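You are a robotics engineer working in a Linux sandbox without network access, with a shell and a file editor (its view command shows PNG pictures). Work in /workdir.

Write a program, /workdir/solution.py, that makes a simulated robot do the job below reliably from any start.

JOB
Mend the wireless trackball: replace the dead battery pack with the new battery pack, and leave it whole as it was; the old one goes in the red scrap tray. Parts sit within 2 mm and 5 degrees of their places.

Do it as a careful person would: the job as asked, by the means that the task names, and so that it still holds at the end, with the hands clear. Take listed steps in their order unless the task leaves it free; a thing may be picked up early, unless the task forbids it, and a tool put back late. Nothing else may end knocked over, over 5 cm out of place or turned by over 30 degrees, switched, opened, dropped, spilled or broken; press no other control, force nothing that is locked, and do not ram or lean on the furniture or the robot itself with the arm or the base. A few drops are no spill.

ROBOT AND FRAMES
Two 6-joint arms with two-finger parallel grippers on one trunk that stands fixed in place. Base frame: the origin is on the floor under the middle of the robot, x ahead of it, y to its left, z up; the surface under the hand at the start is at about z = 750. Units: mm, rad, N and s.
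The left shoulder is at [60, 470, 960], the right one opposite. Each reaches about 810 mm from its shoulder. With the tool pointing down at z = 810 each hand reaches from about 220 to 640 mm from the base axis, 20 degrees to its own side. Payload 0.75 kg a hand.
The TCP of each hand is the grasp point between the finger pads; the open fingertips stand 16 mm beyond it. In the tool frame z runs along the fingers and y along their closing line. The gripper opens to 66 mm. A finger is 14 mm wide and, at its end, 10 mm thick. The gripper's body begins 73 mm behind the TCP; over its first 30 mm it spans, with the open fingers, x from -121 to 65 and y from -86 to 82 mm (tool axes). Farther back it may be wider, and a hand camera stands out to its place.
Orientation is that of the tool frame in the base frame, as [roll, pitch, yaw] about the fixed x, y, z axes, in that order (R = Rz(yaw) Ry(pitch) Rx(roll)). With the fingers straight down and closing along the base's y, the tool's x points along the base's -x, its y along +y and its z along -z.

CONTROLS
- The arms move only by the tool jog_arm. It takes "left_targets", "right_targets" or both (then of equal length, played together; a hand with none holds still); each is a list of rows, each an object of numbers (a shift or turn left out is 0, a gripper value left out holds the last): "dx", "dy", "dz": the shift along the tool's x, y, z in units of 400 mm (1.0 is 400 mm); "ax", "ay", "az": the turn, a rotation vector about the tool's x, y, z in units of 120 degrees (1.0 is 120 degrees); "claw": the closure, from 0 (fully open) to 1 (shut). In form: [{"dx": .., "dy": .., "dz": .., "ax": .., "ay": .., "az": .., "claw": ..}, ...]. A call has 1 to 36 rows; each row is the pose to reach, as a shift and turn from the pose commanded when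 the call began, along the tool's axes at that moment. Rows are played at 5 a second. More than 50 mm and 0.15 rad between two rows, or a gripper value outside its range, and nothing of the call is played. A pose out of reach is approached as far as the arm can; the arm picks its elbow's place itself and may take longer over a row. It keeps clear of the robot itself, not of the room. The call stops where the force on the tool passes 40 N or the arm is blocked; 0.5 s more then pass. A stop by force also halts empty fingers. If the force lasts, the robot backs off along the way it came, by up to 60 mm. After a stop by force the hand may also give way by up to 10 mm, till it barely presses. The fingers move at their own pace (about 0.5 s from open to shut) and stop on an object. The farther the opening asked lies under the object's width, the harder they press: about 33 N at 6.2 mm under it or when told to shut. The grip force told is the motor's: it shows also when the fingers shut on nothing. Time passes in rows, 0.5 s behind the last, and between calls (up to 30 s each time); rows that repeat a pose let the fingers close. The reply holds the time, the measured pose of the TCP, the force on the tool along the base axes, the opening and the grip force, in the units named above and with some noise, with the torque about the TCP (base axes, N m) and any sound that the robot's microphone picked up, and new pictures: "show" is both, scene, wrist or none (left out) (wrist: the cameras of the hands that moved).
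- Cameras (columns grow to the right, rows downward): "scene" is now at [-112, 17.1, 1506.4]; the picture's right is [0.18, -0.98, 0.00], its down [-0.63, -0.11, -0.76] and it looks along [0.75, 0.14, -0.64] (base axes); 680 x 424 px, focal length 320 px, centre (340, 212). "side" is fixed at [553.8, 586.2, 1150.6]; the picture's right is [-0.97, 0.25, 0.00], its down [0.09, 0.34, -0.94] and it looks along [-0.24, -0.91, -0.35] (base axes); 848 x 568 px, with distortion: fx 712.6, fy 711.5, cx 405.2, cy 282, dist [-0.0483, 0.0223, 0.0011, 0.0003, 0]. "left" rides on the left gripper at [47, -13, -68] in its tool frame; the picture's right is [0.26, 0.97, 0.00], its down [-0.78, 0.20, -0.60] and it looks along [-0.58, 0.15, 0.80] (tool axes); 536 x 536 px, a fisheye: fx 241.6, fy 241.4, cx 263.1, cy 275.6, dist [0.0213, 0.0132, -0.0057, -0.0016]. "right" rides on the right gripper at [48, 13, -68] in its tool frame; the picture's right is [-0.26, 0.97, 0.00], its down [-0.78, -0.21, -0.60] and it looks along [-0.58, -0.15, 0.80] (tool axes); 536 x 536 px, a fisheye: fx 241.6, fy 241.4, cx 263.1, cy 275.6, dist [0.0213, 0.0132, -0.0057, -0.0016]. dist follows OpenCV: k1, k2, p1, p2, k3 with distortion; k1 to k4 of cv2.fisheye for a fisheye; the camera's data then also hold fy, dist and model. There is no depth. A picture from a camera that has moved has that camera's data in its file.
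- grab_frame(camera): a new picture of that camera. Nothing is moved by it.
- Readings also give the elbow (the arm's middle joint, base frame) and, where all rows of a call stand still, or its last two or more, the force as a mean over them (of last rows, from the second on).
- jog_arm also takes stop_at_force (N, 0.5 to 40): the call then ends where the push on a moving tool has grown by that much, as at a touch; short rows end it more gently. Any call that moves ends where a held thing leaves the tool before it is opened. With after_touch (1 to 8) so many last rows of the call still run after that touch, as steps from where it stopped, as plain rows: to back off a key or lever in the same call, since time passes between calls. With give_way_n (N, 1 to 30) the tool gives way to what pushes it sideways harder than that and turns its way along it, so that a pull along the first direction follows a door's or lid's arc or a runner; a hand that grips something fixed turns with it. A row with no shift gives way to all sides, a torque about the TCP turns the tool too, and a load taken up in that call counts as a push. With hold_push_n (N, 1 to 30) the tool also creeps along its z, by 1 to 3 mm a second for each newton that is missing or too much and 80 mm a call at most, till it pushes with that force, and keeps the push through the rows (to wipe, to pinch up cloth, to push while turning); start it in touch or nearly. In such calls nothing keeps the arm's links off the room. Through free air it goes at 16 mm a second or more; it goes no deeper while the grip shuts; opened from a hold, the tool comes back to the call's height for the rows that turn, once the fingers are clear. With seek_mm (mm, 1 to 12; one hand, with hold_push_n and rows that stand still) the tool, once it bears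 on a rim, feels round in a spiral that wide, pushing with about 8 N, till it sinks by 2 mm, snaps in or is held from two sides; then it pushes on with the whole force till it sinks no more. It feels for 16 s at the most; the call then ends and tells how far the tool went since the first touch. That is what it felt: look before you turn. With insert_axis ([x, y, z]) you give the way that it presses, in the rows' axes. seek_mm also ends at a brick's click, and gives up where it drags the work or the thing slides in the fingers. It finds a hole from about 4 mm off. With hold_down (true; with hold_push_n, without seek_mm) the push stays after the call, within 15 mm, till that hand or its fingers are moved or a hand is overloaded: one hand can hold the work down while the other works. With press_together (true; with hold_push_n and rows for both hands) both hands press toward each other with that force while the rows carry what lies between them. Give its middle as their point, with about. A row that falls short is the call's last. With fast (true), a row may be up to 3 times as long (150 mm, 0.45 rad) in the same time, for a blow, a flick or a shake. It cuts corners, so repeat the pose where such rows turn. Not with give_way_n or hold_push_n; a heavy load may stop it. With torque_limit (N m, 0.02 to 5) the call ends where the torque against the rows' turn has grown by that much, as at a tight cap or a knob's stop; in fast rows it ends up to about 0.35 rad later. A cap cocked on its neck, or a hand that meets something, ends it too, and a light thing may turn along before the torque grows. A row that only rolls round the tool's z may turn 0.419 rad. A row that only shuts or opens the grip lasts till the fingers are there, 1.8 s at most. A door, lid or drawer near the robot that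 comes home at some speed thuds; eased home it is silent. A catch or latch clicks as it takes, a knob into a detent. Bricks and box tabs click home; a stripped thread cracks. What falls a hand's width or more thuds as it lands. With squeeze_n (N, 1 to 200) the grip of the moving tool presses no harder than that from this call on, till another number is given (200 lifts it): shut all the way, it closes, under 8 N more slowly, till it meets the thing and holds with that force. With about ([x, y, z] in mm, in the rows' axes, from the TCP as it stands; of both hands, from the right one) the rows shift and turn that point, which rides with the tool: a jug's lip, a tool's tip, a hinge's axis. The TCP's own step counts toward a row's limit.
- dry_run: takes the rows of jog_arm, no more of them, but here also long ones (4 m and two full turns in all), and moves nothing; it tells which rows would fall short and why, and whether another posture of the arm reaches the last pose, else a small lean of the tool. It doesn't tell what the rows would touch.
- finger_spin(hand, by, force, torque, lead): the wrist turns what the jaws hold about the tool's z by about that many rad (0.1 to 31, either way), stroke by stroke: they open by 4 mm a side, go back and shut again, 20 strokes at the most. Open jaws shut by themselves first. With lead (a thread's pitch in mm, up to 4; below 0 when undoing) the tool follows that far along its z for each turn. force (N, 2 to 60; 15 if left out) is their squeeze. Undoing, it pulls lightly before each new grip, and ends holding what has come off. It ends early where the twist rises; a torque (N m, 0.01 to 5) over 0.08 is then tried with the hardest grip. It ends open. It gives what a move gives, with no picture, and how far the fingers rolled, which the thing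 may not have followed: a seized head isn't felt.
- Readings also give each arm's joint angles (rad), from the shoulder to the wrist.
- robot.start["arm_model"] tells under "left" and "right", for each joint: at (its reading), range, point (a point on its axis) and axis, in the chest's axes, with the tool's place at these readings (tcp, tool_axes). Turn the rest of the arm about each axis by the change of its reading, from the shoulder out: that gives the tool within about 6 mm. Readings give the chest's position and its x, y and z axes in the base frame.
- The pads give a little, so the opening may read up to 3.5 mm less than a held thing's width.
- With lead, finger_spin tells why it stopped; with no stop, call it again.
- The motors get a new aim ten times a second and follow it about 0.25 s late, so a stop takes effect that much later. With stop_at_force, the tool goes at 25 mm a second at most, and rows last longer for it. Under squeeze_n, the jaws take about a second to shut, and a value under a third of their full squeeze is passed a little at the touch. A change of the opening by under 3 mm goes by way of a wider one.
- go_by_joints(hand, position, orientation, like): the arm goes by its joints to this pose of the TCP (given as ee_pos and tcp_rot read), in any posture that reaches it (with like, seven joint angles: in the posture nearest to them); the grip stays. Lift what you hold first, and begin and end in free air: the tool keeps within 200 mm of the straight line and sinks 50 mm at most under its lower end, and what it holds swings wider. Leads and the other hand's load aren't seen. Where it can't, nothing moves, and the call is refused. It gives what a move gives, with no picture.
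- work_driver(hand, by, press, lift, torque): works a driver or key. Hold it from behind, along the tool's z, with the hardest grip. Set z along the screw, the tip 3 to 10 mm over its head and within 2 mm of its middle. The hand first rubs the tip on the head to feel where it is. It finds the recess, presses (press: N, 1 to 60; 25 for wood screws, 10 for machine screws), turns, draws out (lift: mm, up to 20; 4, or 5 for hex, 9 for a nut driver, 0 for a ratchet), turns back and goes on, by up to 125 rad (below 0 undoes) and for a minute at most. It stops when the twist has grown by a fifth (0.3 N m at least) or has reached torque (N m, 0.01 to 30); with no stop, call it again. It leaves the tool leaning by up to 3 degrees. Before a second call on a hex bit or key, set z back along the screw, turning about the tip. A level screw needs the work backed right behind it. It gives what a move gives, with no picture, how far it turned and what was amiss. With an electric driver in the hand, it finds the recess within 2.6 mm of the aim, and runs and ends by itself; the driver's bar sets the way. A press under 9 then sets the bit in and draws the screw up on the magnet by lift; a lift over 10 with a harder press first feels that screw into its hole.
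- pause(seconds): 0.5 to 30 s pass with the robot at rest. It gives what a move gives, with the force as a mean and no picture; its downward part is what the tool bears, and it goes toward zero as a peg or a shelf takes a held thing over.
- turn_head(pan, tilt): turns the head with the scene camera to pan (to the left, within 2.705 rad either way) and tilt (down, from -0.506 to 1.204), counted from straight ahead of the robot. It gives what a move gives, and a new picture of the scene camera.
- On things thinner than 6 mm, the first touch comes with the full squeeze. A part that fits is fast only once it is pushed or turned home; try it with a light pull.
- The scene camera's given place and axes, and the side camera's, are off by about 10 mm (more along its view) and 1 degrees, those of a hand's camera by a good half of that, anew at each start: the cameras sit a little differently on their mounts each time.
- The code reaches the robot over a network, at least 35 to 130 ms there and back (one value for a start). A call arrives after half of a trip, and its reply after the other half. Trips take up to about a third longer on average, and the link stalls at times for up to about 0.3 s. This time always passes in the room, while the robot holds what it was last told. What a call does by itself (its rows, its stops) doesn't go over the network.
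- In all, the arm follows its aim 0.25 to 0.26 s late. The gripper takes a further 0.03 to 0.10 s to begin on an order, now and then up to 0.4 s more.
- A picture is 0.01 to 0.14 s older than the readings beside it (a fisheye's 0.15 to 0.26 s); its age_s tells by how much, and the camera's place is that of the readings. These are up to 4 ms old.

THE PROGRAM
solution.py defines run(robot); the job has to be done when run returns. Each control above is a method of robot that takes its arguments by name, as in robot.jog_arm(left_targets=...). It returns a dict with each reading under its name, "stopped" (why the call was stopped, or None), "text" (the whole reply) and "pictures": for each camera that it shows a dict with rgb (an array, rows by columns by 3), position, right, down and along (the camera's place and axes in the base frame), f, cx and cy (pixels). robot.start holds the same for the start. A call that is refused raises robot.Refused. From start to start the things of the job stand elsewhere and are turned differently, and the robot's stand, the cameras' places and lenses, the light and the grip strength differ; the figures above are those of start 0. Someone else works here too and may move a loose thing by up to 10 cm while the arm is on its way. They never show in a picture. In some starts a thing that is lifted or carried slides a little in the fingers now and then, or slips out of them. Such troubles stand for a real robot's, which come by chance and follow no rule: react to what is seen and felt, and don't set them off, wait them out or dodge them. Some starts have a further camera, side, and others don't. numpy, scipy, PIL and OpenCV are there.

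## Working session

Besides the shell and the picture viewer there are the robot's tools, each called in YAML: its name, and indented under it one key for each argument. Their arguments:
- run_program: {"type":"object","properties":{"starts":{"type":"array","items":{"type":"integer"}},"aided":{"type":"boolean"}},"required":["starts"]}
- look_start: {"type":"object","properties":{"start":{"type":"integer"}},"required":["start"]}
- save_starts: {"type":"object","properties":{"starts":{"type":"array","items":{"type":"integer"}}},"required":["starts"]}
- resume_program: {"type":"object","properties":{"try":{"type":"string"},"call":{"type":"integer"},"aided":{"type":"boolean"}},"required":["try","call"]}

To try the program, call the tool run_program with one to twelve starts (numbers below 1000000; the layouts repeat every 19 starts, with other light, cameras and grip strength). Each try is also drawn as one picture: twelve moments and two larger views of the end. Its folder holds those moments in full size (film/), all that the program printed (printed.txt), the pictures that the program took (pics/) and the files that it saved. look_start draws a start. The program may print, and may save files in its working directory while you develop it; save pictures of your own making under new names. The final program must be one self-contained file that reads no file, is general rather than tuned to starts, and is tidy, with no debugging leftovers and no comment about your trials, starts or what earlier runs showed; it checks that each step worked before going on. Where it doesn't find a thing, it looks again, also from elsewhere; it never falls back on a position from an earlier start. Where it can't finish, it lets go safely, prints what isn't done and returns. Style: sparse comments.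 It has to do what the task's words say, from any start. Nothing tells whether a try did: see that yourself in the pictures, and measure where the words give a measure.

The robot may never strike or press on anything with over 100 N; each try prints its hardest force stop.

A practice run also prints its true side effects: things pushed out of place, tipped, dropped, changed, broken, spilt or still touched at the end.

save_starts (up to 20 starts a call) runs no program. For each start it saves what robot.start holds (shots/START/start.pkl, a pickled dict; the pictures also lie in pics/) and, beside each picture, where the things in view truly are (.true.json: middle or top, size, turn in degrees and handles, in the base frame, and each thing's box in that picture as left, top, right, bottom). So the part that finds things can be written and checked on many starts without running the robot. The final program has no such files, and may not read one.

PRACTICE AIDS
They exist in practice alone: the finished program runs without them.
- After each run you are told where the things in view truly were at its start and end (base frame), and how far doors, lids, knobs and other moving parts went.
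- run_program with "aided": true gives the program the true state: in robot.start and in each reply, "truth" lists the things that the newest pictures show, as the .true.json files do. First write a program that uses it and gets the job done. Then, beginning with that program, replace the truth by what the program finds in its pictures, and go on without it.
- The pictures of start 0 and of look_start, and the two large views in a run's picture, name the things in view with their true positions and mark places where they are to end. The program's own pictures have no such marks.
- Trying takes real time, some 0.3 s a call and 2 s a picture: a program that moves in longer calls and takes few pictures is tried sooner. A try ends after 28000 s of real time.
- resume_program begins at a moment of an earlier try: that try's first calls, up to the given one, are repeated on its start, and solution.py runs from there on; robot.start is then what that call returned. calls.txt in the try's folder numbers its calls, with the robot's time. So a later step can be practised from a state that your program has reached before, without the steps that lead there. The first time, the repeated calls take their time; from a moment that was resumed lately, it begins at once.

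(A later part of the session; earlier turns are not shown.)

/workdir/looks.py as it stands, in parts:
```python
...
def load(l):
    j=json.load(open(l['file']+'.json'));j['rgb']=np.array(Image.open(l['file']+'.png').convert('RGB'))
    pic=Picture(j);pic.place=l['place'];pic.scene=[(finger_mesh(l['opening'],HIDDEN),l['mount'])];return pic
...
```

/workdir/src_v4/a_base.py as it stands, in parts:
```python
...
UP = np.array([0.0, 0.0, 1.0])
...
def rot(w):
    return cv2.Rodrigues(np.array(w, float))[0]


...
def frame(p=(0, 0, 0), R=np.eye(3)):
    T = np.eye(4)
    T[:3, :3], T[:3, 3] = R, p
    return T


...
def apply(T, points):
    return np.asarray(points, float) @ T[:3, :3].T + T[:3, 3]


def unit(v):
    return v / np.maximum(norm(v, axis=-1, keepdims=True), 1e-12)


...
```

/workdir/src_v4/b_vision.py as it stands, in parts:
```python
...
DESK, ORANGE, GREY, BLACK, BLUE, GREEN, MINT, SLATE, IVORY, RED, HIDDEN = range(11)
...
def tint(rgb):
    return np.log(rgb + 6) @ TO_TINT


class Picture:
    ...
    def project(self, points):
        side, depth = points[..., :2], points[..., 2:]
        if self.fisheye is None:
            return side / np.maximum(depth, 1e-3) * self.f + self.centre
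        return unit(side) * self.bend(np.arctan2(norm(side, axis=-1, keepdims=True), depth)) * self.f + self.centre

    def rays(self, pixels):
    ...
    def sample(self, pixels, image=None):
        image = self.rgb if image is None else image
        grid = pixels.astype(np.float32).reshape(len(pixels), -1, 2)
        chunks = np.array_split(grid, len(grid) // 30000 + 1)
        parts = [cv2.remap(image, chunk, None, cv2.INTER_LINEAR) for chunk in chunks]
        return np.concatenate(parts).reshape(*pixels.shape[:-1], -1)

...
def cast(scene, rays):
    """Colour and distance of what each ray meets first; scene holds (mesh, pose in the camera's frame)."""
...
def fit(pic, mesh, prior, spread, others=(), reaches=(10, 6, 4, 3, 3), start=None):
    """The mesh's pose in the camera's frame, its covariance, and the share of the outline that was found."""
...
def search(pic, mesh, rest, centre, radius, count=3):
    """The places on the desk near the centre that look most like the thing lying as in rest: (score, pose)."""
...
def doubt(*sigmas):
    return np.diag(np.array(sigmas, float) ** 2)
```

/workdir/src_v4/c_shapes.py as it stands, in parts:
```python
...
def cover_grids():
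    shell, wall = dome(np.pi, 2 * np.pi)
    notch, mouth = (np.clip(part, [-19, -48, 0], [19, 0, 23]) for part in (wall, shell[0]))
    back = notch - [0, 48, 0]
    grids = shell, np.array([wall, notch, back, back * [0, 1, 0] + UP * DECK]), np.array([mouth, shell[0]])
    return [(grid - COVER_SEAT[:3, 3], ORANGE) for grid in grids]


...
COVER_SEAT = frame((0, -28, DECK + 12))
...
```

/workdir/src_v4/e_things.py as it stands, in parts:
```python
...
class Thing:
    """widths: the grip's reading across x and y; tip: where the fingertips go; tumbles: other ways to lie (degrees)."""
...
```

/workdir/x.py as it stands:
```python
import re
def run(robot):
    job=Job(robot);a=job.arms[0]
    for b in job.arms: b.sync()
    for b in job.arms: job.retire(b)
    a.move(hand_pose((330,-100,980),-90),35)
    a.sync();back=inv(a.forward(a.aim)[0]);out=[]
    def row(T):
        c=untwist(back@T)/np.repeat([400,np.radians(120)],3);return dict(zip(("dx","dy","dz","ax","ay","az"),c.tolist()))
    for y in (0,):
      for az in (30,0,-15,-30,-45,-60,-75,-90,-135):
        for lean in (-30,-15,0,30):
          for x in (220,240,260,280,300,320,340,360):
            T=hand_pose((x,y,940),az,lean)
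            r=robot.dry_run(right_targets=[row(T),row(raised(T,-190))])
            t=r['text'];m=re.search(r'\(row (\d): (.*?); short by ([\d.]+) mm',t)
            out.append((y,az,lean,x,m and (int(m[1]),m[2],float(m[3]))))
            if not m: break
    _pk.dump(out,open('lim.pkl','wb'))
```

View /workdir/v/a.png

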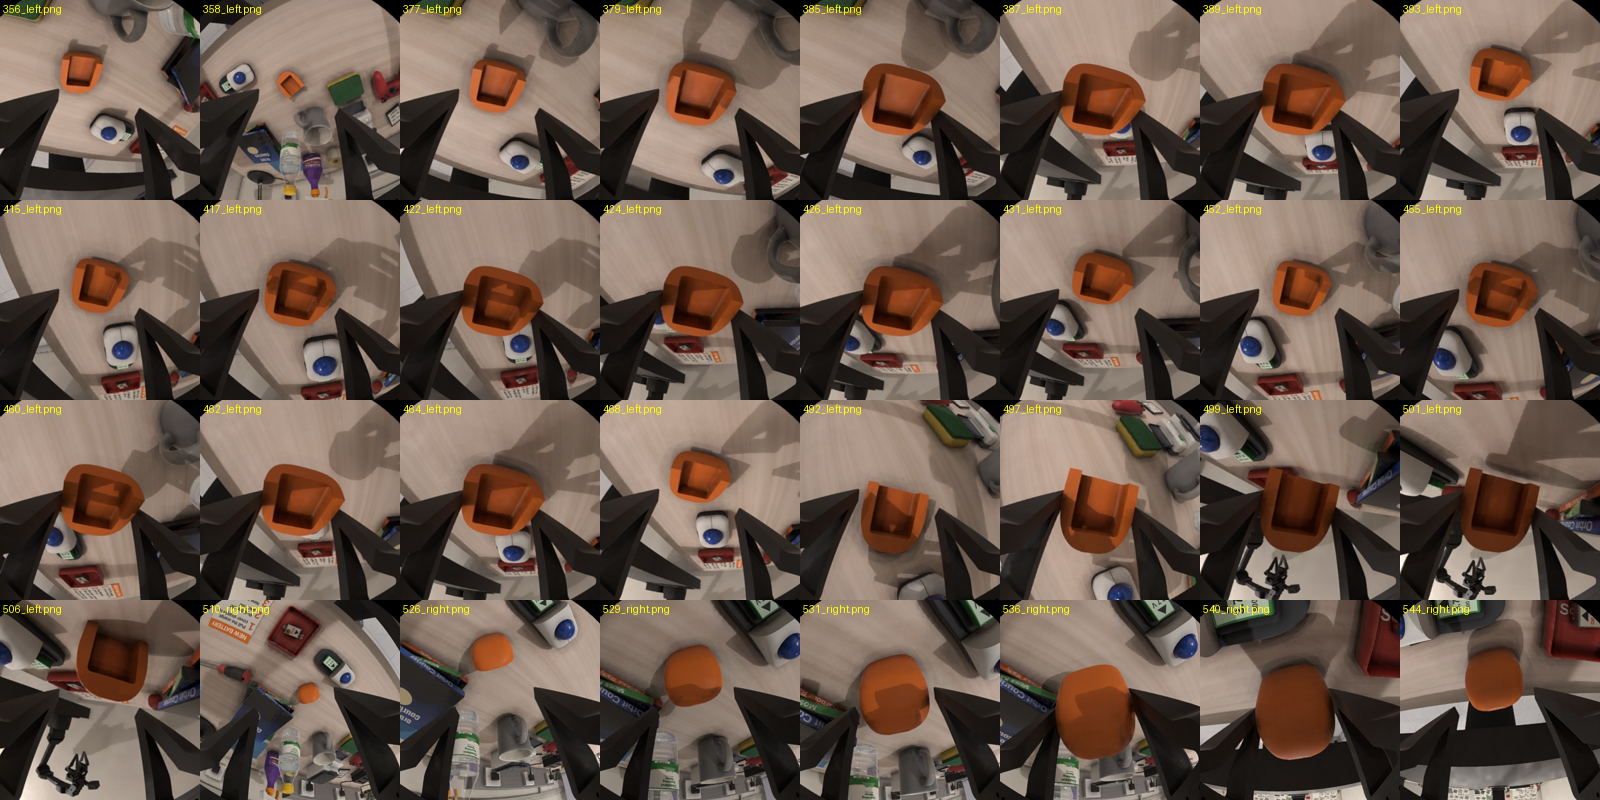

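```bash
cd /workdir; cat runs/051_start1041/pics/247_left.json | head -c 700; echo; cat lib.py | head -40; echo ----; cat looks.py; echo ---; cat x2.py | head -30; grep -h "sight . cover" runs/039*/log.txt | awk '{$1=""; print}' | sed 's/  */ /g; s/\[ /[/g' | grep -v '\[-\?0\. -\?0\. ' | cut -c1-100 | awk 'NR%4==0' | head -20
```

```text
{"position": [358.0, 159.2, 948.8], "right": [0.4325, 0.9007, -0.0428], "down": [0.7337, -0.3239, 0.5973], "along": [0.5241, -0.2896, -0.8009], "f": 241.6, "cx": 263.1, "cy": 275.6, "fy": 241.4, "dist": [0.0213, 0.0132, -0.0057, -0.0016], "model": "fisheye", "age_s": 0.176}
import pickle,glob,sys,time,json
exec(''.join(open(f).read() for f in sorted(glob.glob('/workdir/src/[a-y]_*.py'))))
np.set_printoptions(precision=2,suppress=True,linewidth=200)
def fake(i):
    class R: pass
    f=R();f.start=pickle.load(open('/workdir/shots/%d/start.pkl'%i,'rb'));return f
----
from lib import *
from PIL import Image
def looks(run):
    d='/workdir/runs/%s/'%run;L=pickle.load(open(d+'looks.pkl','rb'))
    F=sorted((f for f in glob.glob(d+'pics/*.png') if f.endswith(('left.png','right.png'))),key=lambda f:int(f.split('/')[-1].split('_')[0]))
    for l,f in zip(L,F[len(F)-len(L):]): l['file']=f[:-4];assert f.endswith(l['side']+'.png')
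    return L
def load(l):
    j=json.load(open(l['file']+'.json'));j['rgb']=np.array(Image.open(l['file']+'.png').convert('RGB'))
    pic=Picture(j);pic.place=l['place'];pic.scene=[(finger_mesh(l['opening'],HIDDEN),l['mount'])];return pic
def arm_at(l,start):
    A=Arm(fake(start%19),l['side']);A.q,A.bias,A.mount=l['q'],l['bias'].copy(),l['mount'];A.unsure=doubt(.005,.006,.008,.012,.012,.012);return A
---
def revive(robot,start,name=None):
    s0=_pk.load(open('/workdir/shots/%d/start.pkl'%start,'rb'));now=robot.pause(seconds=.5)
    class R: pass
    f=R();f.start=s0;arms=[Arm(f,h) for h in ('right','left')]
    st=_pk.load(open('/workdir/%s.pkl'%name,'rb')) if name else None
    for i,a in enumerate(arms):
        a.robot=robot
        if st: a.__dict__.update(st[0][i])
        a.read(now)
        if not st: a.aim=a.q.copy()
    return (*arms,*(st[1] if st else ()))
def keep(name,arms,*extra): _pk.dump(([{k:v for k,v in a.__dict__.items() if k!='robot'} for a in arms],extra),open('/workdir/%s.pkl'%name,'wb'))
OPEN=Mesh(*body_grids(),*placed(pack_grids(SLATE),PACK_SEAT));BODY=Mesh(*body_grids());DEAD=Mesh(*pack_grids(SLATE));NEW=Mesh(*pack_grids(GREEN))
def holder(body,z=36.5):
    T=hand_pose((0,10,z),90,55);return body@T@frame((-7.6,0,-16))
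def run(robot):
    A,B,body=revive(robot,2,'s1')
    B.trail=B.lags(B.q).mean(0);B.sync()
    b=planar(398,3,0)
    B.move(frame((0,75,60))@holder(b),opening=36)
    B.bias=np.array([0,2,0,33,26,8])/1000;pic=B.look();b=planar(380.5,-7,-.066)
    b=B.measure(pic,OPEN,b,6);b=B.measure(pic,OPEN,b,3)
    B.move(frame((0,15,25))@holder(b),step=10)
    b=B.measure(B.look(),OPEN,b,4)
    B.move(holder(b,44),step=5)
    b=B.measure(B.look(),OPEN,b,2)
    B.move(holder(b,22),step=4,free=False)
    say('B rel',show(inv(b)@B.pose@frame((7.6,0,16))))
    A.read(_st['reply']);z=A.pose.copy();say('A',show(z),A.opening,A.force)
    for dz in (4,8,12,20):
 sight r cover [435.9 -24.6 774.7] [-0. -1. 2.] perched q [0.97] #36 0.1s b [0 16 -31 -26 3 -4]
 sight r cover [434. -27. 771.6] [0. -2. -1.] perched q [0.96] #131 0.1s b [0 19 -32 -28 17 2]
 sight l cover [394.3 100.9 771.1] [-1. 2. -177.] perched q [0.02, 0.95, 0.68] #28 2.1s b [0 14 -25 
 sight l cover [395.9 104.3 771.5] [1. -2. -179.] perched q [0.98] #43 0.0s b [0 15 -29 -51 16 -50]
 sight l cover [336.4 90.2 771.7] [163. 32. -6.] perched q [0.87] #120 0.1s b [0 20 -28 -36 19 -9]
 sight l cover [405.2 195.5 761. ] [161. 1. -1.] perched q [0.96] #137 0.1s b [0 20 -30 -24 23 -9]
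 sight l cover [411.6 193.7 760.7] [162. -3. 0.] perched q [0.97] #152 0.1s b [0 21 -33 -34 5 -8]
 sight l cover [316.5 266.2 764.2] [163. -2. -1.] perched q [0.95] #166 0.0s b [0 20 -29 -44 -17 -3]
 sight l cover [382.2 194.4 762.4] [161. -0. -1.] perched q [0.59, 0.96, 0.61] #181 1.9s b [0 16 -29
 sight l cover [383. 192.7 760.9] [162. -2. 0.] perched q [0.98] #196 0.1s b [0 18 -29 -33 5 13]
 sight l cover [303.3 273.3 767.4] [180. 0. 4.] q [0.67, 0.94, 0.85] #211 0.9s b [0 15 -32 -67 15 15
 sight l cover [301.9 269.3 762.8] [161. 4. -6.] perched q [0.97] #219 0.0s b [0 10 -20 -40 -5 7]
 sight l cover [349.5 187.1 778. ] [-90. 0. -47.] q [0.94] #239 0.0s b [0 -1 -6 -39 5 14]
 sight l cover [329. 102.1 770.2] [1. 2. 178.] perched q [0.91] #29 0.1s b [0 -6 20 -6 -1 -22]
 sight r cover [460. -99.3 767.5] [3. -13. 177.] perched q [0.0, 0.91, 0.66] #26 1.9s b [0 6 -16 -16
 sight r cover [456.9 -98.3 767.7] [3. -14. 175.] perched q [0.81, 0.8, 0.5] #41 3.9s b [0 9 -14 -10
```

```bash
cd /workdir; cat > t_cov.py <<'EOF'
from looks import *
import sys
cover=Thing("cover", cover_grids(), [56.4], (0, 9, -6), COVER_SEAT, [(-90, 0, 0), (162, 0, 0)])
print('rest z',[round(r[2,3],1) for r in cover.rests], cover.mesh.points.min(0),cover.mesh.points.max(0))
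def loadf(f):
    j=json.load(open(f+'.json'));j['rgb']=np.array(Image.open(f+'.png').convert('RGB'));return Picture(j)
def shading(pic,mesh,T):
    U=pic.project(apply(T,mesh.points));lo,hi=U.min(0),U.max(0)
    px=lo+(hi-lo)*(np.arange(700)[:,None]*[.7548777,.5698403]%1)
    P=[]
    for d in ((0,0),(.3,0),(0,.3)):
        r=pic.rays(px+d);c,far=cast([(mesh,T)],r);P.append(r*far[:,None])
    t=tint(pic.sample(px));ok=(c==ORANGE)&(t[:,1]>.6)
    n=unit(np.cross(P[1]-P[0],P[2]-P[0]))[ok];y=t[ok,0]
    loc=apply(inv(T),P[0][ok]);cav=(abs(loc[:,0])<19.2)&(loc[:,1]>-20.2)&(loc[:,2]<.9)&(loc[:,2]>-11.9)
    A=np.c_[np.ones(len(n)),n,cav];w=np.linalg.lstsq(A,y,rcond=None)[0]
    return 1-np.var(y-A@w)/np.var(y)
d='/workdir/runs/051_start1041/pics/'
for n,at in (('247_left',(480,100)),('260_left',(480,100)),('286_left',(420,60)),('299_left',(420,60)),('324_left',(450,120)),('337_left',(450,120)),('512_right',(440,-20)),('526_right',(440,-20))):
    pic=loadf(d+n);pic.scene=[]
    out=[]
    for k,rest in enumerate(cover.rests):
        s,pose=search(pic,cover.mesh,rest,np.array(at,float),90,1)[0]
        row=[]
        for q in range(4):
            p=frame(pose[:3,3],rot(UP*q*np.pi/2)@pose[:3,:3]);ax=np.kron(np.eye(2),p[:3,:3])
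            T,_,sh=fit(pic,cover.mesh,inv(pic.place)@p,ax.T@doubt(8,8,6,.03,.03,.2)@ax)
            row.append('%.2f/%.2f'%(sh,shading(pic,cover.mesh,T)))
        out.append('s%.2f '%s+' '.join(row))
    print(n,' | '.join(out))
EOF
python3 t_cov.py
```

```text
rest z [np.float64(12.0), np.float64(28.0), np.float64(14.4)] [-28.73 -33.   -12.  ] [28.73 28.   17.43]
247_left s0.78 0.45/0.21 0.69/0.23 0.37/0.18 0.37/0.11 | s0.76 0.34/0.19 0.16/0.15 0.26/0.17 0.16/0.26 | s0.83 0.95/0.45 0.24/0.24 0.41/0.20 0.37/0.25
260_left s0.80 0.54/0.20 0.29/0.18 0.38/0.18 0.44/0.13 | s0.74 0.52/0.20 0.40/0.25 0.24/0.10 0.19/0.21 | s0.84 0.95/0.41 0.45/0.33 0.37/0.17 0.42/0.17
286_left s0.81 0.63/0.18 0.35/0.16 0.47/0.16 0.32/0.14 | s0.78 0.52/0.20 0.25/0.23 0.24/0.07 0.21/0.28 | s0.84 0.95/0.41 0.52/0.32 0.33/0.15 0.42/0.27
299_left s0.80 0.65/0.18 0.35/0.16 0.45/0.16 0.32/0.15 | s0.77 0.54/0.18 0.21/0.18 0.27/0.07 0.10/0.27 | s0.83 0.95/0.40 0.51/0.32 0.43/0.15 0.43/0.25
324_left s0.81 0.61/0.18 0.25/0.13 0.40/0.13 0.35/0.13 | s0.76 0.51/0.20 0.29/0.16 0.22/0.06 0.18/0.23 | s0.84 0.95/0.40 0.43/0.33 0.40/0.16 0.42/0.24
337_left s0.82 0.61/0.19 0.34/0.16 0.35/0.15 0.39/0.13 | s0.77 0.54/0.20 0.13/0.19 0.27/0.08 0.06/0.24 | s0.84 0.94/0.41 0.52/0.35 0.36/0.16 0.49/0.21
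512_right s0.78 0.48/0.80 0.40/0.79 0.36/0.80 0.32/0.63 | s0.83 0.95/0.78 0.08/0.80 0.52/0.08 0.11/0.80 | s0.78 0.40/0.07 0.41/0.09 0.24/0.06 0.17/0.11
526_right s0.78 0.43/0.69 0.26/0.74 0.39/0.78 0.35/0.66 | s0.82 0.95/0.82 0.11/0.67 0.55/0.23 0.08/0.73 | s0.75 0.48/0.01 0.35/0.07 0.34/0.19 0.32/0.11
```

```bash
cd /workdir; md5sum solution.py final_v4.py; diff -r src src_v4 && echo same; wc -l src/*; cat build.sh
```

```text
275c97beebe925126a0999af0a4c7b57  solution.py
275c97beebe925126a0999af0a4c7b57  final_v4.py
same
   82 src/a_base.py
  250 src/b_vision.py
   99 src/c_shapes.py
  254 src/d_arm.py
  151 src/e_things.py
  695 src/f_job.py
   79 src/z_debug.py
 1610 total
#!/bin/sh
# build.sh x.py : parts + debug + experiment ; build.sh : parts + debug ; build.sh final : parts only
cd /workdir
if [ "$1" = final ]; then cat src/[a-y]_*.py > solution.py; else cat src/[a-z]_*.py $1 > solution.py; fi
python3 -m py_compile solution.py
```

```bash
cd /workdir; cat src/e_things.py
```

```text
# ---------------------------------------------------------------- things and free room

CELLS = np.moveaxis(np.mgrid[120:800:5, -500:500:5, DESK_Z:DESK_Z + 1][..., 0], 0, -1)
LEANS = -30, 50


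class Thing:
    """widths: the grip's reading across x and y; tip: where the fingertips go; tumbles: other ways to lie (degrees)."""

    def __init__(self, name, grids, widths=(), tip=(0, 0, 0), seat=None, tumbles=()):
        self.name, self.grids, self.widths, self.tip, self.seat = name, grids, widths, np.array(tip), seat
        self.mesh, self.blank = Mesh(*grids), Mesh(*[(grid, HIDDEN) for grid, _ in grids])
        turns = [frame(R=rot(np.radians(turn))) for turn in [(0, 0, 0), *tumbles]]
        self.rests = [raised(T, -self.lowest(T) - DESK_Z) for T in turns]
        self.pose, self.fallen, self.perched = None, False, False

    def lowest(self, pose):
        return apply(pose, self.mesh.points)[:, 2].min() - DESK_Z

    def settled(self, pose):
        """The pose made level on the desk, or None if it is far from that."""
        rest = max(self.rests, key=lambda rest: rest[2, :3] @ pose[2, :3])
        level = planar(*pose[:2, 3], heading(pose @ inv(rest))) @ rest
        return level if is_near(level, pose, 4, .14) else None

    def width(self, grasp):
        return self.widths[abs(grasp[:len(self.widths), 1]).argmax()]

    def grasp(self, azimuth, lean):
        """The hand's pose in the upright thing's frame, closing across its width."""
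        return hand_pose(self.tip + UP * 3 * abs(np.sin(np.radians(lean))), azimuth, lean) @ inv(TIP)

    def grasps(self, forward=30, azimuths=(90, 270)):
        return [self.grasp(azimuth, lean if azimuth == 90 else -lean)
                for azimuth in azimuths for lean in range(-30, forward + 1, 5)]

    def grasps_as_it_lies(self, pose):
        """Grasps across every pair of sides that stands near upright."""
        tip = apply(pose, self.tip) if len(self.widths) == 1 else pose[:3, 3] - UP * 1.5
        lines = [sign * line for line in pose[:3, :len(self.widths)].T for sign in (1, -1) if abs(line[2]) < .72]
        hands = [(line, hand_pose(0, np.degrees(np.arctan2(line[0], -line[1])), lean))
                 for line in lines for lean in range(-30, 31, 15)]
        return [inv(pose) @ frame(tip, between(hand[:3, 1], line) @ hand[:3, :3]) @ inv(TIP) for line, hand in hands]

    def landing(self, grasp):
        """The most upright rest that a hand with this grasp can set the thing down in, and the pose to let go at."""
        options = []
        for rest in self.rests:
            up = rest[2, :3] @ grasp[:3, :3]
            lean = np.degrees(np.arctan2(-up[0], -up[2]))
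            short = lean - np.clip(lean, *LEANS)
            if abs(up[1]) < .5:
                release = frame(rest[:3, 3], (rest @ grasp)[:3, :3] @ rot((0, np.radians(short), 0)) @ grasp[:3, :3].T)
                options.append((rest[2, 2] - (abs(short) > 18) * abs(short) / 5, rest, release))
        return max(options, key=lambda option: option[0])[1:]


def most_alike(pose, other):
    """Of the poses in which a box fills the same room, the one nearest to the other."""
    flips = [frame(R=np.diag([x, y, x * y])) for x in (1, -1) for y in (1, -1)]
    return min((pose @ flip for flip in flips), key=lambda T: norm(rotvec(T @ inv(other))))


def is_red(tints):
    return (tints[..., 1] > .4) & (tints[..., 2] < -.17)


def arrow_is_ahead(pic, pose):
    """Whether a pack's arrow lies where the pose has it, and not at the other end."""
    patch = disc(2, 1) + [0, 8.4, 7]
    ahead, behind = (np.median(pic.sample(pic.pixels(apply(pose, patch * [1, s, 1])))) for s in (1, -1))
    return ahead < behind


def is_desk(tints):
    """Shade makes the desk darker and warmer; the floor is colder."""
    light, warmth, green = np.moveaxis(tints[..., :3], -1, 0)
    shade, warmth = np.maximum(-light, 0), warmth + .13 * light
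    return (abs(light + .15) < .6) & (warmth > -.05) & (warmth < .1 + .25 * shade) & (abs(green) < .04 + .05 * shade)


class Chart:
    """Where the desk is bare, and where something tall may stand."""

    def __init__(self, pictures, body):
        votes = views = low = 0
        for pic in pictures:
            tints = pic.sample(pic.pixels(CELLS), against_desk(pic, body[:3, 3]))
            seen = (tints[..., 3] > .5) & (norm(CELLS - pic.place[:3, 3], axis=2) < 560)
            seen = ndimage.binary_opening(seen, np.ones((3, 3)))
            patches = ndimage.label(ndimage.binary_opening(is_desk(tints) & seen, np.ones((3, 3))))[0]
            votes = votes + ((patches > 0) & (np.bincount(patches.ravel())[patches] > 400))
            views, low = views + seen, low + (seen & (tints[..., 1] > .4))
        beside = self.beside(body)
        bare = (votes > views * np.where(beside < 50, 0, .4)) | (beside < np.where(views == 0, 40, 8))
        bare = ~ndimage.binary_opening(~bare, np.ones((2, 2)))
        patches = ndimage.label(ndimage.binary_opening(bare, np.ones((4, 4))))[0]
        bare = patches == patches.flat[beside.argmin()]
        tall = ndimage.binary_opening(np.maximum.accumulate(bare) & ~bare & (low == 0), np.ones((9, 9)))
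        bare &= self.behind_edge(bare, views) | (beside < 25)
        self.to_things, self.to_tall = (5 * ndimage.distance_transform_edt(free) for free in (bare, ~tall))

    @staticmethod
    def behind_edge(bare, views):
        """The cells well behind the desk's straight front edge."""
        rows, columns = np.indices(bare.shape)
        first = bare.argmax(0)
        known = (first > 1) & (views[first - 2, columns[0]] > 0)
        if known.sum() < 20:
            return bare
        slope, offset = siegelslopes(first[known], columns[0, known])
        return rows > offset + slope * columns + 2

    @staticmethod
    def beside(body):
        """Each cell's distance from the trackball."""
        local = abs(apply(inv(body), CELLS))
        return np.hypot(np.maximum(local[..., 0] - 10, 0), np.maximum(local[..., 1] - 42, 0)) - 19

    @staticmethod
    def at(grid, points):
        return ndimage.map_coordinates(grid, ((points - CELLS[0, 0])[:, :2] / 5).T, order=1)

    def was_bare(self, point, body):
        return min(self.at(grid, point[None])[0] for grid in (self.to_things, self.to_tall - 30, self.beside(body))) > 1

    def room(self, thing, pose, body=None):
        """The least gap round the thing and the fingers beside it."""
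        fingers = thing.tip + np.outer([-1, 1], [thing.widths[0] / 2 + 10, 0, 0])
        points = apply(pose, np.vstack([thing.mesh.points[::7], fingers]))
        gap = self.at(self.to_things, points).min()
        return gap if body is None else min(gap, self.at(body, points).min())

    def tracks(self, thing, goal):
        """Ways to slide the thing to the goal, the freest first: the least gap and the corner poses of each."""
        here, ways = thing.pose, []
        shift, turn = goal[:2, 3] - here[:2, 3], heading(goal @ inv(here))

        def stage(shifted, turned):
            return planar(*here[:2, 3] + shifted * shift, heading(here) + turned * turn)

        for corner in np.array([(.5, .5), (1, 0), (0, 1), (.6, .1), (.4, .9)]):
            shares = np.vstack([np.linspace(0, corner, 8)[1:], np.linspace(corner, 1, 8)])
            ways.append((min(self.room(thing, stage(*share)) for share in shares), [stage(*corner), goal]))
        return sorted(ways, key=lambda way: -min(way[0], 25))

    def crowding(self, hand):
        points = apply(hand, GRIPPER)
        return np.clip(1 - self.at(self.to_tall, points[points[:, 2] < DESK_Z + 250]) / 50, 0, 1).sum() / 2
```

```bash
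cd /workdir; sed -n 1,420p src/f_job.py
```

```text
# ---------------------------------------------------------------- the job

HOLD = hand_pose((0, 10, 35.5), 90, 55) @ frame((-7.6, 0, -16))
HIGH, LOW, OVER_BALL, OVER_TRAY = 250, 130, 54, 28
TRAY_FLOOR, PULL = 4, 24


class Job:
    def __init__(self, robot):
        self.robot = robot
        self.arms = [Arm(robot, side) for side in ("right", "left")]
        self.arms[0].other, self.arms[1].other = self.arms[::-1]
        self.body = Thing("trackball", body_grids(), [56], (0, 6, 4.5))
        self.cover = Thing("cover", cover_grids(), [56.4], (0, 9, -6), COVER_SEAT, [(-90, 0, 0), (180, 0, 0)])
        tumbles = [(180, 0, 0), (90, 0, 0), (0, 90, 0), (-90, 0, 0), (0, -90, 0)]
        self.dead = Thing("dead pack", pack_grids(SLATE, IVORY), [23.2, 33.2], (0, 0, -.5), PACK_SEAT, tumbles)
        self.new = Thing("new pack", pack_grids(GREEN, MINT), [23.2, 33.2], (0, 0, -2.5), PACK_SEAT, tumbles)
        self.tray = Thing("scrap tray", tray_grids())
        whole = self.body.grids + placed(self.cover.grids, COVER_SEAT)
        self.body.blank = Mesh(*[(grid * [1.15, 1.07, 1.15], HIDDEN) for grid, _ in whole])
        self.worker = self.witness = self.surveyor = self.chart = self.station = self.origin = None
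        self.press, self.losses, self.views = 14, 0, {}
        self.dress(self.dead, self.cover)
        self.all_fast()

    def dress(self, *parts):
        """Notes which parts sit on the trackball; only the uppermost one shows."""
        self.fitted = list(parts)
        self.body.mesh = Mesh(*self.body.grids, *(placed(parts[-1].grids, parts[-1].seat) if parts else ()))

    def all_fast(self):
        self.arms[0].clicks, self.arms[1].clicks = len(self.fitted), 0

    @property
    def fast(self):
        """How many parts are clicked in, going by the snaps and pops heard."""
        return sum(arm.clicks for arm in self.arms)

    def holder_of(self, thing):
        return next((arm for arm in self.arms if arm.held is thing), None)

    def rise(self, arm, height):
        missing = DESK_Z + height - arm.pose[2, 3]
        if missing > 5:
            arm.move(arm.eased(raised(arm.pose, missing)), step=15)

    def retire(self, arm):
        if norm(arm.pose[:3, 3] - arm.home[:3, 3]) > 60:
            self.rise(arm, LOW)
            arm.move(arm.home, step=35, opening=None if arm.held else WIDEST)

    def hover(self, arm, spot, height):
        """Goes to where the spot can be seen, and takes a picture."""
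        self.retire(arm.other)
        self.rise(arm, LOW - 40)
        if self.chart and self.chart.crowding(arm.lookout(spot, height)) > .3:
            height = max(height, LOW + 45)
        arm.move(arm.lookout(spot, height), step=35, opening=None if arm.held else WIDEST)
        return arm.look()

    # ------------------------------------------------------------ finding

    def within_reach(self, pose):
        return min(norm(pose[:2, 3] - arm.pivots[1, :2]) for arm in self.arms) < 700

    def guesses(self, pic, thing, centre, radius):
        """Scores and poses near the centre that look like the thing, the best first."""
        found = [(score, pose) for rest in thing.rests[:4 if thing.fallen else 1]
                 for score, pose in search(pic, thing.mesh, rest, centre, radius) if self.within_reach(pose)]
        if thing is self.dead:
            found = [(score - .2 * (abs(pose[2, 2]) < .5), pose) for score, pose in found
                     if score > .45 and self.chart.was_bare(pose[:3, 3], self.body.pose)]
        found.sort(key=lambda entry: -entry[0])
        return [entry for entry in found if entry[0] > max(.25, found[0][0] - .3)][:6]

    def perches(self, part, guesses, centre):
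        """Poses to fit from for a part that may have fallen on something."""
        for _, pose in guesses[:4]:
            for tilt in np.vstack([np.eye(3)[:2], -np.eye(3)[:2], np.zeros(3)]):
                yield frame(pose[:3, 3] + 8 * UP, rot(.4 * tilt) @ pose[:3, :3])
        if part is self.dead and norm(self.body.pose[:2, 3] - centre[:2]) < 80:
            for yaw in np.radians([0, 30, -30, 60, -60, 90]):
                for shift in disc(12, 12):
                    yield self.body.pose @ planar(*PACK_SEAT[:2, 3] + shift[:2], yaw, 21)

    def mark_surroundings(self, arm, pic, part, centre):
        """Adds to the picture's scene what a fallen part may lie on."""
        for thing in (self.body, self.tray):
            if part.fallen and norm(thing.pose[:2, 3] - centre[:2]) < 200 and self.sight(arm, thing, pic, radius=50):
                pic.scene.append((thing.mesh, inv(pic.place) @ thing.pose))

    def sight(self, arm, thing, pic, centre=None, radius=130):
        """Measures the thing in the picture: where it is expected, or else wherever it is near the centre."""
        def merit(found):
            expected = last is not None and is_near(found.pose, last, *((120, 4) if thing is self.dead else (30, .25)))
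            return found.share + .2 * expected - .1 * found.perched

        last = thing.pose
        tries = [] if last is None else [arm.gauge(pic, thing.mesh, last, 5, thing.perched)]
        if not tries or merit(tries[0]) < .95:
            centre = last[:3, 3] if centre is None else centre
            guesses = self.guesses(pic, thing, centre, radius)
            for _, pose in guesses:
                tries.append(arm.gauge(pic, thing.mesh, pose, 8))
                if thing is self.dead:
                    tries.append(Sighting(.55, pose, False, arm.bias, arm.unsure))
                elif last is not None and not thing.fallen:
                    tries.append(arm.gauge(pic, thing.mesh, frame(pose[:3, 3], last[:3, :3]), 8))
            for perch in self.perches(thing, guesses, centre):
                if thing.fallen and max(found.share for found in tries) < .88:
                    tries.append(arm.gauge(pic, thing.mesh, perch, 8, True))
        if not tries or max(map(merit, tries)) < .66:
            return False
        _, thing.pose, thing.perched, arm.bias, arm.unsure = max(tries, key=merit)
        pic.place = arm.pose @ inv(arm.mount)
        if thing.perched and thing.settled(thing.pose) is not None:
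            thing.pose, thing.perched = thing.settled(thing.pose), False
        if thing is self.dead:
            thing.pose = most_alike(thing.pose, last)
        elif thing is self.body:
            self.views[arm] = thing.pose
        elif thing is self.new and thing.pose[2, 2] > .7 and not arrow_is_ahead(pic, thing.pose):
            thing.pose = thing.pose @ planar(0, 0, np.pi, 0)
        return True

    def follow(self, arm, thing):
        """Measures the thing again on the way to it."""
        expected, pic = thing.pose, arm.look()
        self.mark_surroundings(arm, pic, thing, expected[:3, 3])
        if not self.sight(arm, thing, pic, radius=45):
            raise Trouble(f"the {thing.name} is not where it was")
        self.confirm(thing, expected)
        return pic

    def confirm(self, thing, expected):
        """A thing must not have turned much since its grasp was chosen; the dead pack may be taken any way round."""
        if norm(rotvec(thing.pose @ inv(expected))) > .5:
            if thing is not self.dead:
                raise Trouble(f"the {thing.name} has turned")
            thing.pose = frame((*thing.pose[:2, 3], expected[2, 3]), expected[:3, :3])

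    def spots(self, thing):
        """Where to look, and how far round: its last place, what the head's camera shows, then all of the desk."""
        if thing.pose is not None:
            for shift in [(0, 0), (0, 90), (0, -90)][:3 if thing.fallen else 1]:
                yield thing.pose[:2, 3] + shift, 150
        pic = Picture(self.robot.turn_head(pan=0, tilt=1.0)["pictures"]["scene"])
        for _, pose in self.guesses(pic, thing, np.array([380.0, 0]), 330)[:3]:
            yield pose[:2, 3], 80
        for y in (0, -200, 200):
            for x in (330, 480):
                yield np.array([x, y]), 220

    def locate(self, thing, arm=None):
        """Looks for the thing from high up, place by place, then from nearer; gives the arm that saw it."""
        for spot, radius in self.spots(thing):
            looker = arm or min(self.arms, key=lambda a: norm(spot - a.pivots[1, :2]))
            pic = self.hover(looker, spot, HIGH)
            self.mark_surroundings(looker, pic, thing, spot)
            if thing.seat is None:
                places = [thing.pose] if self.sight(looker, thing, pic, spot, radius) else []
            else:
                places = [pose for _, pose in self.guesses(pic, thing, spot, radius)]
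            if thing is self.dead and norm(self.body.pose[:2, 3] - spot) < 80:
                places.insert(0, self.body.pose @ PACK_SEAT)
            while places:
                place = places[0][:3, 3]
                pic = self.hover(looker, place, LOW)
                self.mark_surroundings(looker, pic, thing, place)
                if self.sight(looker, thing, pic, place, 50):
                    return looker
                places = [pose for pose in places if norm(pose[:3, 3] - place) > 40]
        self.losses += 1
        raise Trouble(f"the {thing.name} is not to be seen")

    def survey(self, arm):
        pictures = []
        for shift, height in (((0, 0), LOW), ((-20, 130), HIGH), ((90, 0), HIGH), ((-20, -130), HIGH)):
            pic = self.hover(arm, self.body.pose[:2, 3] + shift, height)
            pic.scene.append((self.body.blank, inv(pic.place) @ self.body.pose))
            pictures.append(pic)
        self.chart = Chart(pictures, self.body.pose)
        self.surveyor = arm

    def misfit(self, part):
        return untwist(inv(self.body.pose @ part.seat) @ part.pose)

    def is_seated(self, part, slack=3.5):
        miss = self.misfit(part)
        return norm(miss[:2]) < slack and abs(miss[2]) < 5 and norm(miss[3:]) < slack / 14

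    def check_seat(self, arm, part):
        """Makes sure that the part just let go of shows in its seat."""
        pic = self.follow(arm, self.body)
        bare = Mesh(*self.body.grids), inv(pic.place) @ self.body.pose
        seen, _, share = fit(pic, part.mesh, bare[1] @ part.seat, doubt(3, 3, 3, .05, .05, .08), [*pic.scene, bare])
        part.pose = pic.place @ seen
        if share < .45 or not self.is_seated(part):
            self.dress(*self.fitted[:-1])
            part.fallen = True
            raise Trouble(f"the {part.name} does not sit right")

    def lifts_body(self, arm):
        """Whether the trackball has come up along with the part just pulled."""
        bare, seat, pic = Mesh(*self.body.grids), arm.held.seat, arm.look()
        poses = self.body.pose, arm.pose @ arm.in_hand @ inv(seat)
        found = max((arm.gauge(pic, bare, pose, 5, True) for pose in poses), key=lambda found: found.share)
        return found.share > .4 and ((found.pose - self.body.pose) @ seat)[2, 3] > PULL / 2

    def in_tray(self, pic):
        """Whether something as large as a pack hides the tray's red."""
        floor = np.moveaxis(np.mgrid[-36:37, -36:37, 10:11][..., 0], 0, -1)
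        tints = pic.sample(pic.pixels(apply(self.tray.pose, floor)), against_desk(pic, self.tray.pose[:3, 3]))
        return ndimage.binary_erosion(~is_red(tints) & (tints[..., 3] > .5), np.ones((12, 12))).any()

    # ------------------------------------------------------------ planning

    def obstruction(self, thing, grasp):
        """How deep the open fingers would run into the things around."""
        eye = inv(thing.pose @ grasp @ frame((0, 0, -200)))
        half = 18 if thing is self.dead else thing.width(grasp) / 2
        tips = np.array([(x, side * (half + out), 216) for x in (-2.4, 7.6) for side in (1, -1) for out in (1, 10)])
        scene = [(other.mesh, eye @ other.pose) for other in (self.body, self.tray, self.cover) if other is not thing]
        return max((norm(tips, axis=1) - cast(scene, unit(tips))[1]).max(), 0)

    def choose(self, thing, grasps, goals=(), extra=lambda grasp: 0):
        """The easiest arm and grasp that serve both where the thing is and at the goals, or None."""
        options, poses = [], [thing.pose, *goals]
        for arm in self.arms:
            for grasp in grasps:
                hands = [pose @ grasp for pose in poses]
                strains = np.array([arm.strain(hand) for hand in hands])
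                roll = arm.posture(hands[-1])[3] - arm.posture(hands[0])[3]
                long_way = abs(roll - heading(poses[-1] @ inv(poses[0]))) > np.pi
                if strains.max() < 1 and not (long_way and thing is self.body):
                    cost = 2 * np.mean(strains ** 2 + [self.chart.crowding(hand) for hand in hands])
                    cost += 8 * (1 + hands[0][2, 2])
                    cost += norm(untwist(inv(arm.pose) @ hands[0]) / np.repeat([1500, 15], 3))
                    options.append((cost + extra(grasp), arm, grasp))
        return min(options, key=lambda option: option[0])[1:] if options else None

    def fitting_grasps(self, part):
        """The cover is held with the camera toward the ball, since it would else hide the trackball."""
        return part.grasps(10, (90,) if part is self.cover else (90, 270))

    def suits_seat(self, arm):
        """Whether the held part can go into its seat as it lies in the fingers."""
        part, grasp = arm.held, arm.grasp
        _, along, height = (grasp @ TIP)[:3, 3] - part.tip
        return (abs(grasp[0, 1]) > .95 and grasp[2, 2] < -.75 and grasp[1, 2] > -.33 and -3.2 < height < 6.5
                and abs(along) < 10 and (part is not self.cover or grasp[1, 0] > 0)
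                and arm.strain(self.body.pose @ part.seat @ grasp) < 1.15)

    def next_grips(self, arm, rest):
        """The arms and grasps that could go on with the held part once it lies as in rest."""
        part = arm.held
        if part is self.dead:
            return [(arm.other, grasp) for grasp in part.grasps_as_it_lies(rest)[2::5]]
        if rest[2, 2] < .5:
            grasps = [grasp for grasp in part.grasps_as_it_lies(rest) if part.landing(grasp)[0][2, 2] > rest[2, 2] + .5]
            return [(taker, grasp) for taker in self.arms for grasp in grasps]
        return [(taker, grasp) for taker in self.arms for grasp in self.fitting_grasps(part)[::2]
                if taker.strain(self.body.pose @ part.seat @ grasp) < .9]

    def free_place(self, arm, rest, release):
        """Where on bare desk near the trackball, out of the holding hand's way, the held part is best put."""
        part, body, chart, options = arm.held, self.body.pose, self.chart, []
        beside, now = Chart.beside(body), heading(arm.pose @ arm.in_hand @ inv(release))
        for shift in disc(240, 15):
            for turn in np.arange(-4, 4) * np.pi / 4:
                place = planar(*body[:2, 3] + shift[:2], now + turn)
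                room = chart.room(part, place @ rest, beside)
                strain = arm.strain(place @ release @ arm.grasp) if room > 5 else 1
                if strain < .9:
                    x, y, _ = apply(inv(body), place[:3, 3])
                    cost = 30 / min(room, 35) + strain ** 2 + norm(shift) / 300 + abs(turn) / 5
                    cost += chart.crowding(place @ release @ arm.grasp) + 2 * (y > 0 and abs(x) < 80)
                    options.append((cost, place))
        if not options:
            raise Trouble(f"there is no room for the {part.name}")
        grips, best = self.next_grips(arm, rest), (np.inf, None)
        for cost, place in sorted(options, key=lambda option: option[0]):
            if cost < best[0]:
                hands = [(taker, place @ rest @ grasp) for taker, grasp in grips]
                later = min((taker.strain(hand) + chart.crowding(hand) for taker, hand in hands), default=0)
                best = min(best, (cost + later ** 2 + 5 * (later > .8), place), key=lambda option: option[0])
        return best[1]

    def plan_slide(self, goal, least=6):
        """The arm, the grasp and the corner poses by which the trackball can be slid to the goal, or None."""
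        for gap, corners in self.chart.tracks(self.body, goal):
            choice = gap > least and self.choose(self.body, self.body.grasps(), corners)
            if choice:
                return *choice, corners
        return None

    def plan_station(self):
        """Who works, and the slide, if any, that lets the other hand hold the trackball's front."""
        here, grasp, options = self.body.pose, COVER_SEAT @ self.cover.grasp(90, -10), []
        for worker in self.arms:
            far = 3 * (norm(self.tray.pose[:2, 3] - worker.pivots[1, :2]) > 650)
            yaws = np.pi * (worker.outward > 0) + np.radians([0, -15, 15])
            for place in [here] + [planar(*here[:2, 3] + shift[:2], yaw) for shift in disc(220, 20) for yaw in yaws]:
                strains = np.array([worker.strain(place @ grasp), worker.other.strain(place @ HOLD)])
                askew = abs(wrap(heading(place) - yaws[0]))
                if strains.max() < (1 if place is here else .85) and askew < .45:
                    room = self.chart.room(self.body, place)
                    cost = (strains ** 2).sum() + 15 / np.clip(room, 8, 30) + far + askew
                    cost += self.chart.crowding(place @ grasp) + self.chart.crowding(place @ HOLD)
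                    if place is here:
                        options.append((cost - 5 * (worker is self.worker), worker, place))
                    elif room > 8:
                        options.append((cost + 1.5 + norm(place[:2, 3] - here[:2, 3]) / 300, worker, place))
        for least in (6, 1):
            for _, worker, place in sorted(options, key=lambda option: option[0]):
                plan = None if place is here else self.plan_slide(place, least)
                if plan or place is here:
                    return worker, plan
        raise Trouble("there is no room to work on the trackball")

    # ------------------------------------------------------------ handling

    def close_in(self, arm, thing, grasp, opening):
        """Brings the fingers down to the grasp, measuring on the way."""
        self.retire(arm.other)
        arm.move(arm.eased(raised(thing.pose @ grasp, 100)), step=30)
        self.follow(arm, thing)
        for height, step in ((45, 15), (16, 8)):
            arm.move(raised(thing.pose @ grasp, height), step, opening=opening)
            self.follow(arm, thing)
        for _ in range(2):
            if norm((arm.pose - thing.pose @ grasp)[:2, 3]) > 3:
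                arm.move(raised(thing.pose @ grasp, 16), 4)
                self.follow(arm, thing)
        arm.move(raised(thing.pose @ grasp, 4), 4)
        for _ in range(2):
            arm.move(thing.pose @ grasp, 2, push=0)
            if (arm.pose - thing.pose @ grasp)[2, 3] < 1.5:
                break

    def seize(self, arm, thing, grasp):
        arm.grip(0, 12 if thing is self.body else 25)
        loose = thing is self.dead and thing not in self.fitted
        if not (10 < arm.opening < 43 if loose else abs(arm.opening - thing.width(grasp)) < 3):
            thing.fallen = thing.seat is not None and thing not in self.fitted
            raise Trouble(f"the fingers did not shut on the {thing.name}")
        arm.held, arm.in_hand, arm.span = thing, inv(arm.pose) @ thing.pose, arm.opening
        arm.in_hand[1, 3] = 0

    def grip_in_seat(self, arm, part, grasp):
        self.close_in(arm, self.body, part.seat @ grasp, part.widths[0] + 9.5)
        part.pose = self.body.pose @ part.seat
        self.seize(arm, part, grasp)

    def take_hold(self, thing, seer, arm, grasp):
        if arm is not seer:
            expected = thing.pose
            self.locate(thing, arm)
            self.confirm(thing, expected)
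        self.close_in(arm, thing, grasp, 52 if thing is self.dead else thing.width(grasp) + 14)
        self.seize(arm, thing, grasp)

    def feel(self, arm, pic=None, behind=None):
        """Checks that the thing is still held, and measures how it lies in the fingers."""
        thing = arm.held
        if arm.slipped:
            raise Trouble(f"the {thing.name} slipped in the fingers")
        pic = pic or arm.look()
        others = pic.scene[:1] + ([(behind.mesh, inv(pic.place) @ behind.pose)] if behind else [])
        axes = np.kron(np.eye(2), arm.in_hand[:3, :3])
        spread = axes.T @ doubt(3, 1, 3, .02, .08, .02) @ axes
        seen, _, share = fit(pic, thing.mesh, arm.mount @ arm.in_hand, spread, others)
        for slid in ((0, 0, 7), (6, 0, 4), (-6, 0, 4), (0, 0, -5)) * int(share < .7):
            again = fit(pic, thing.mesh, arm.mount @ frame(slid) @ arm.in_hand, spread * 2, others)
            seen, _, share = again if again[2] > share + .05 else (seen, None, share)
        if share > .4:
            arm.in_hand = inv(arm.mount) @ seen
        thing.pose = arm.pose @ arm.in_hand

    def carry(self, arm, hand, height, step=20):
        """Takes the held thing to the hand's pose, but with its bottom at that height over the desk."""
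        hand = arm.eased(hand)
        arm.move(raised(hand, height - arm.held.lowest(hand @ arm.in_hand)), step, push=0 if height < 6 else None)

    def let_go(self, arm):
        arm.held = None
        arm.grip(max(arm.opening + 10, 32))
        self.rise(arm, 75)

    def lower_and_let_go(self, arm):
        """Goes straight down until the held thing rests on something."""
        goal = arm.pose
        while arm.pose[2, 3] - goal[2, 3] < 7 and apply(goal @ TIP, (0, 0, 0))[2] > DESK_Z + 4:
            goal = raised(goal, -7)
            arm.move(arm.eased(goal), 4, push=0)
        self.let_go(arm)

    def slide(self, seer, arm, grasp, corners):
        """Slides the trackball over the desk, which keeps bearing it."""
        body, start = self.body, self.body.pose
        self.take_hold(body, seer, arm, grasp)
        if not is_near(body.pose, start, 40, .2):
            raise Trouble("the trackball has been moved")
        self.views.clear()
        for corner in corners:
            arm.move(body.pose @ inv(start) @ corner @ arm.grasp, 10, push=0)
        body.pose = planar(*(arm.pose @ arm.in_hand)[:2, 3], heading(arm.pose @ arm.in_hand))
        self.let_go(arm)
        self.follow(arm, body)

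    def set_up(self):
        arm = self.locate(self.body, self.worker)
        self.survey(arm)
        if self.origin is None:
            self.origin, self.witness = self.body.pose, arm
        self.worker, plan = self.plan_station()
        if plan:
            self.slide(arm, *plan)
        elif arm is self.worker:
            self.station = self.body.pose
```

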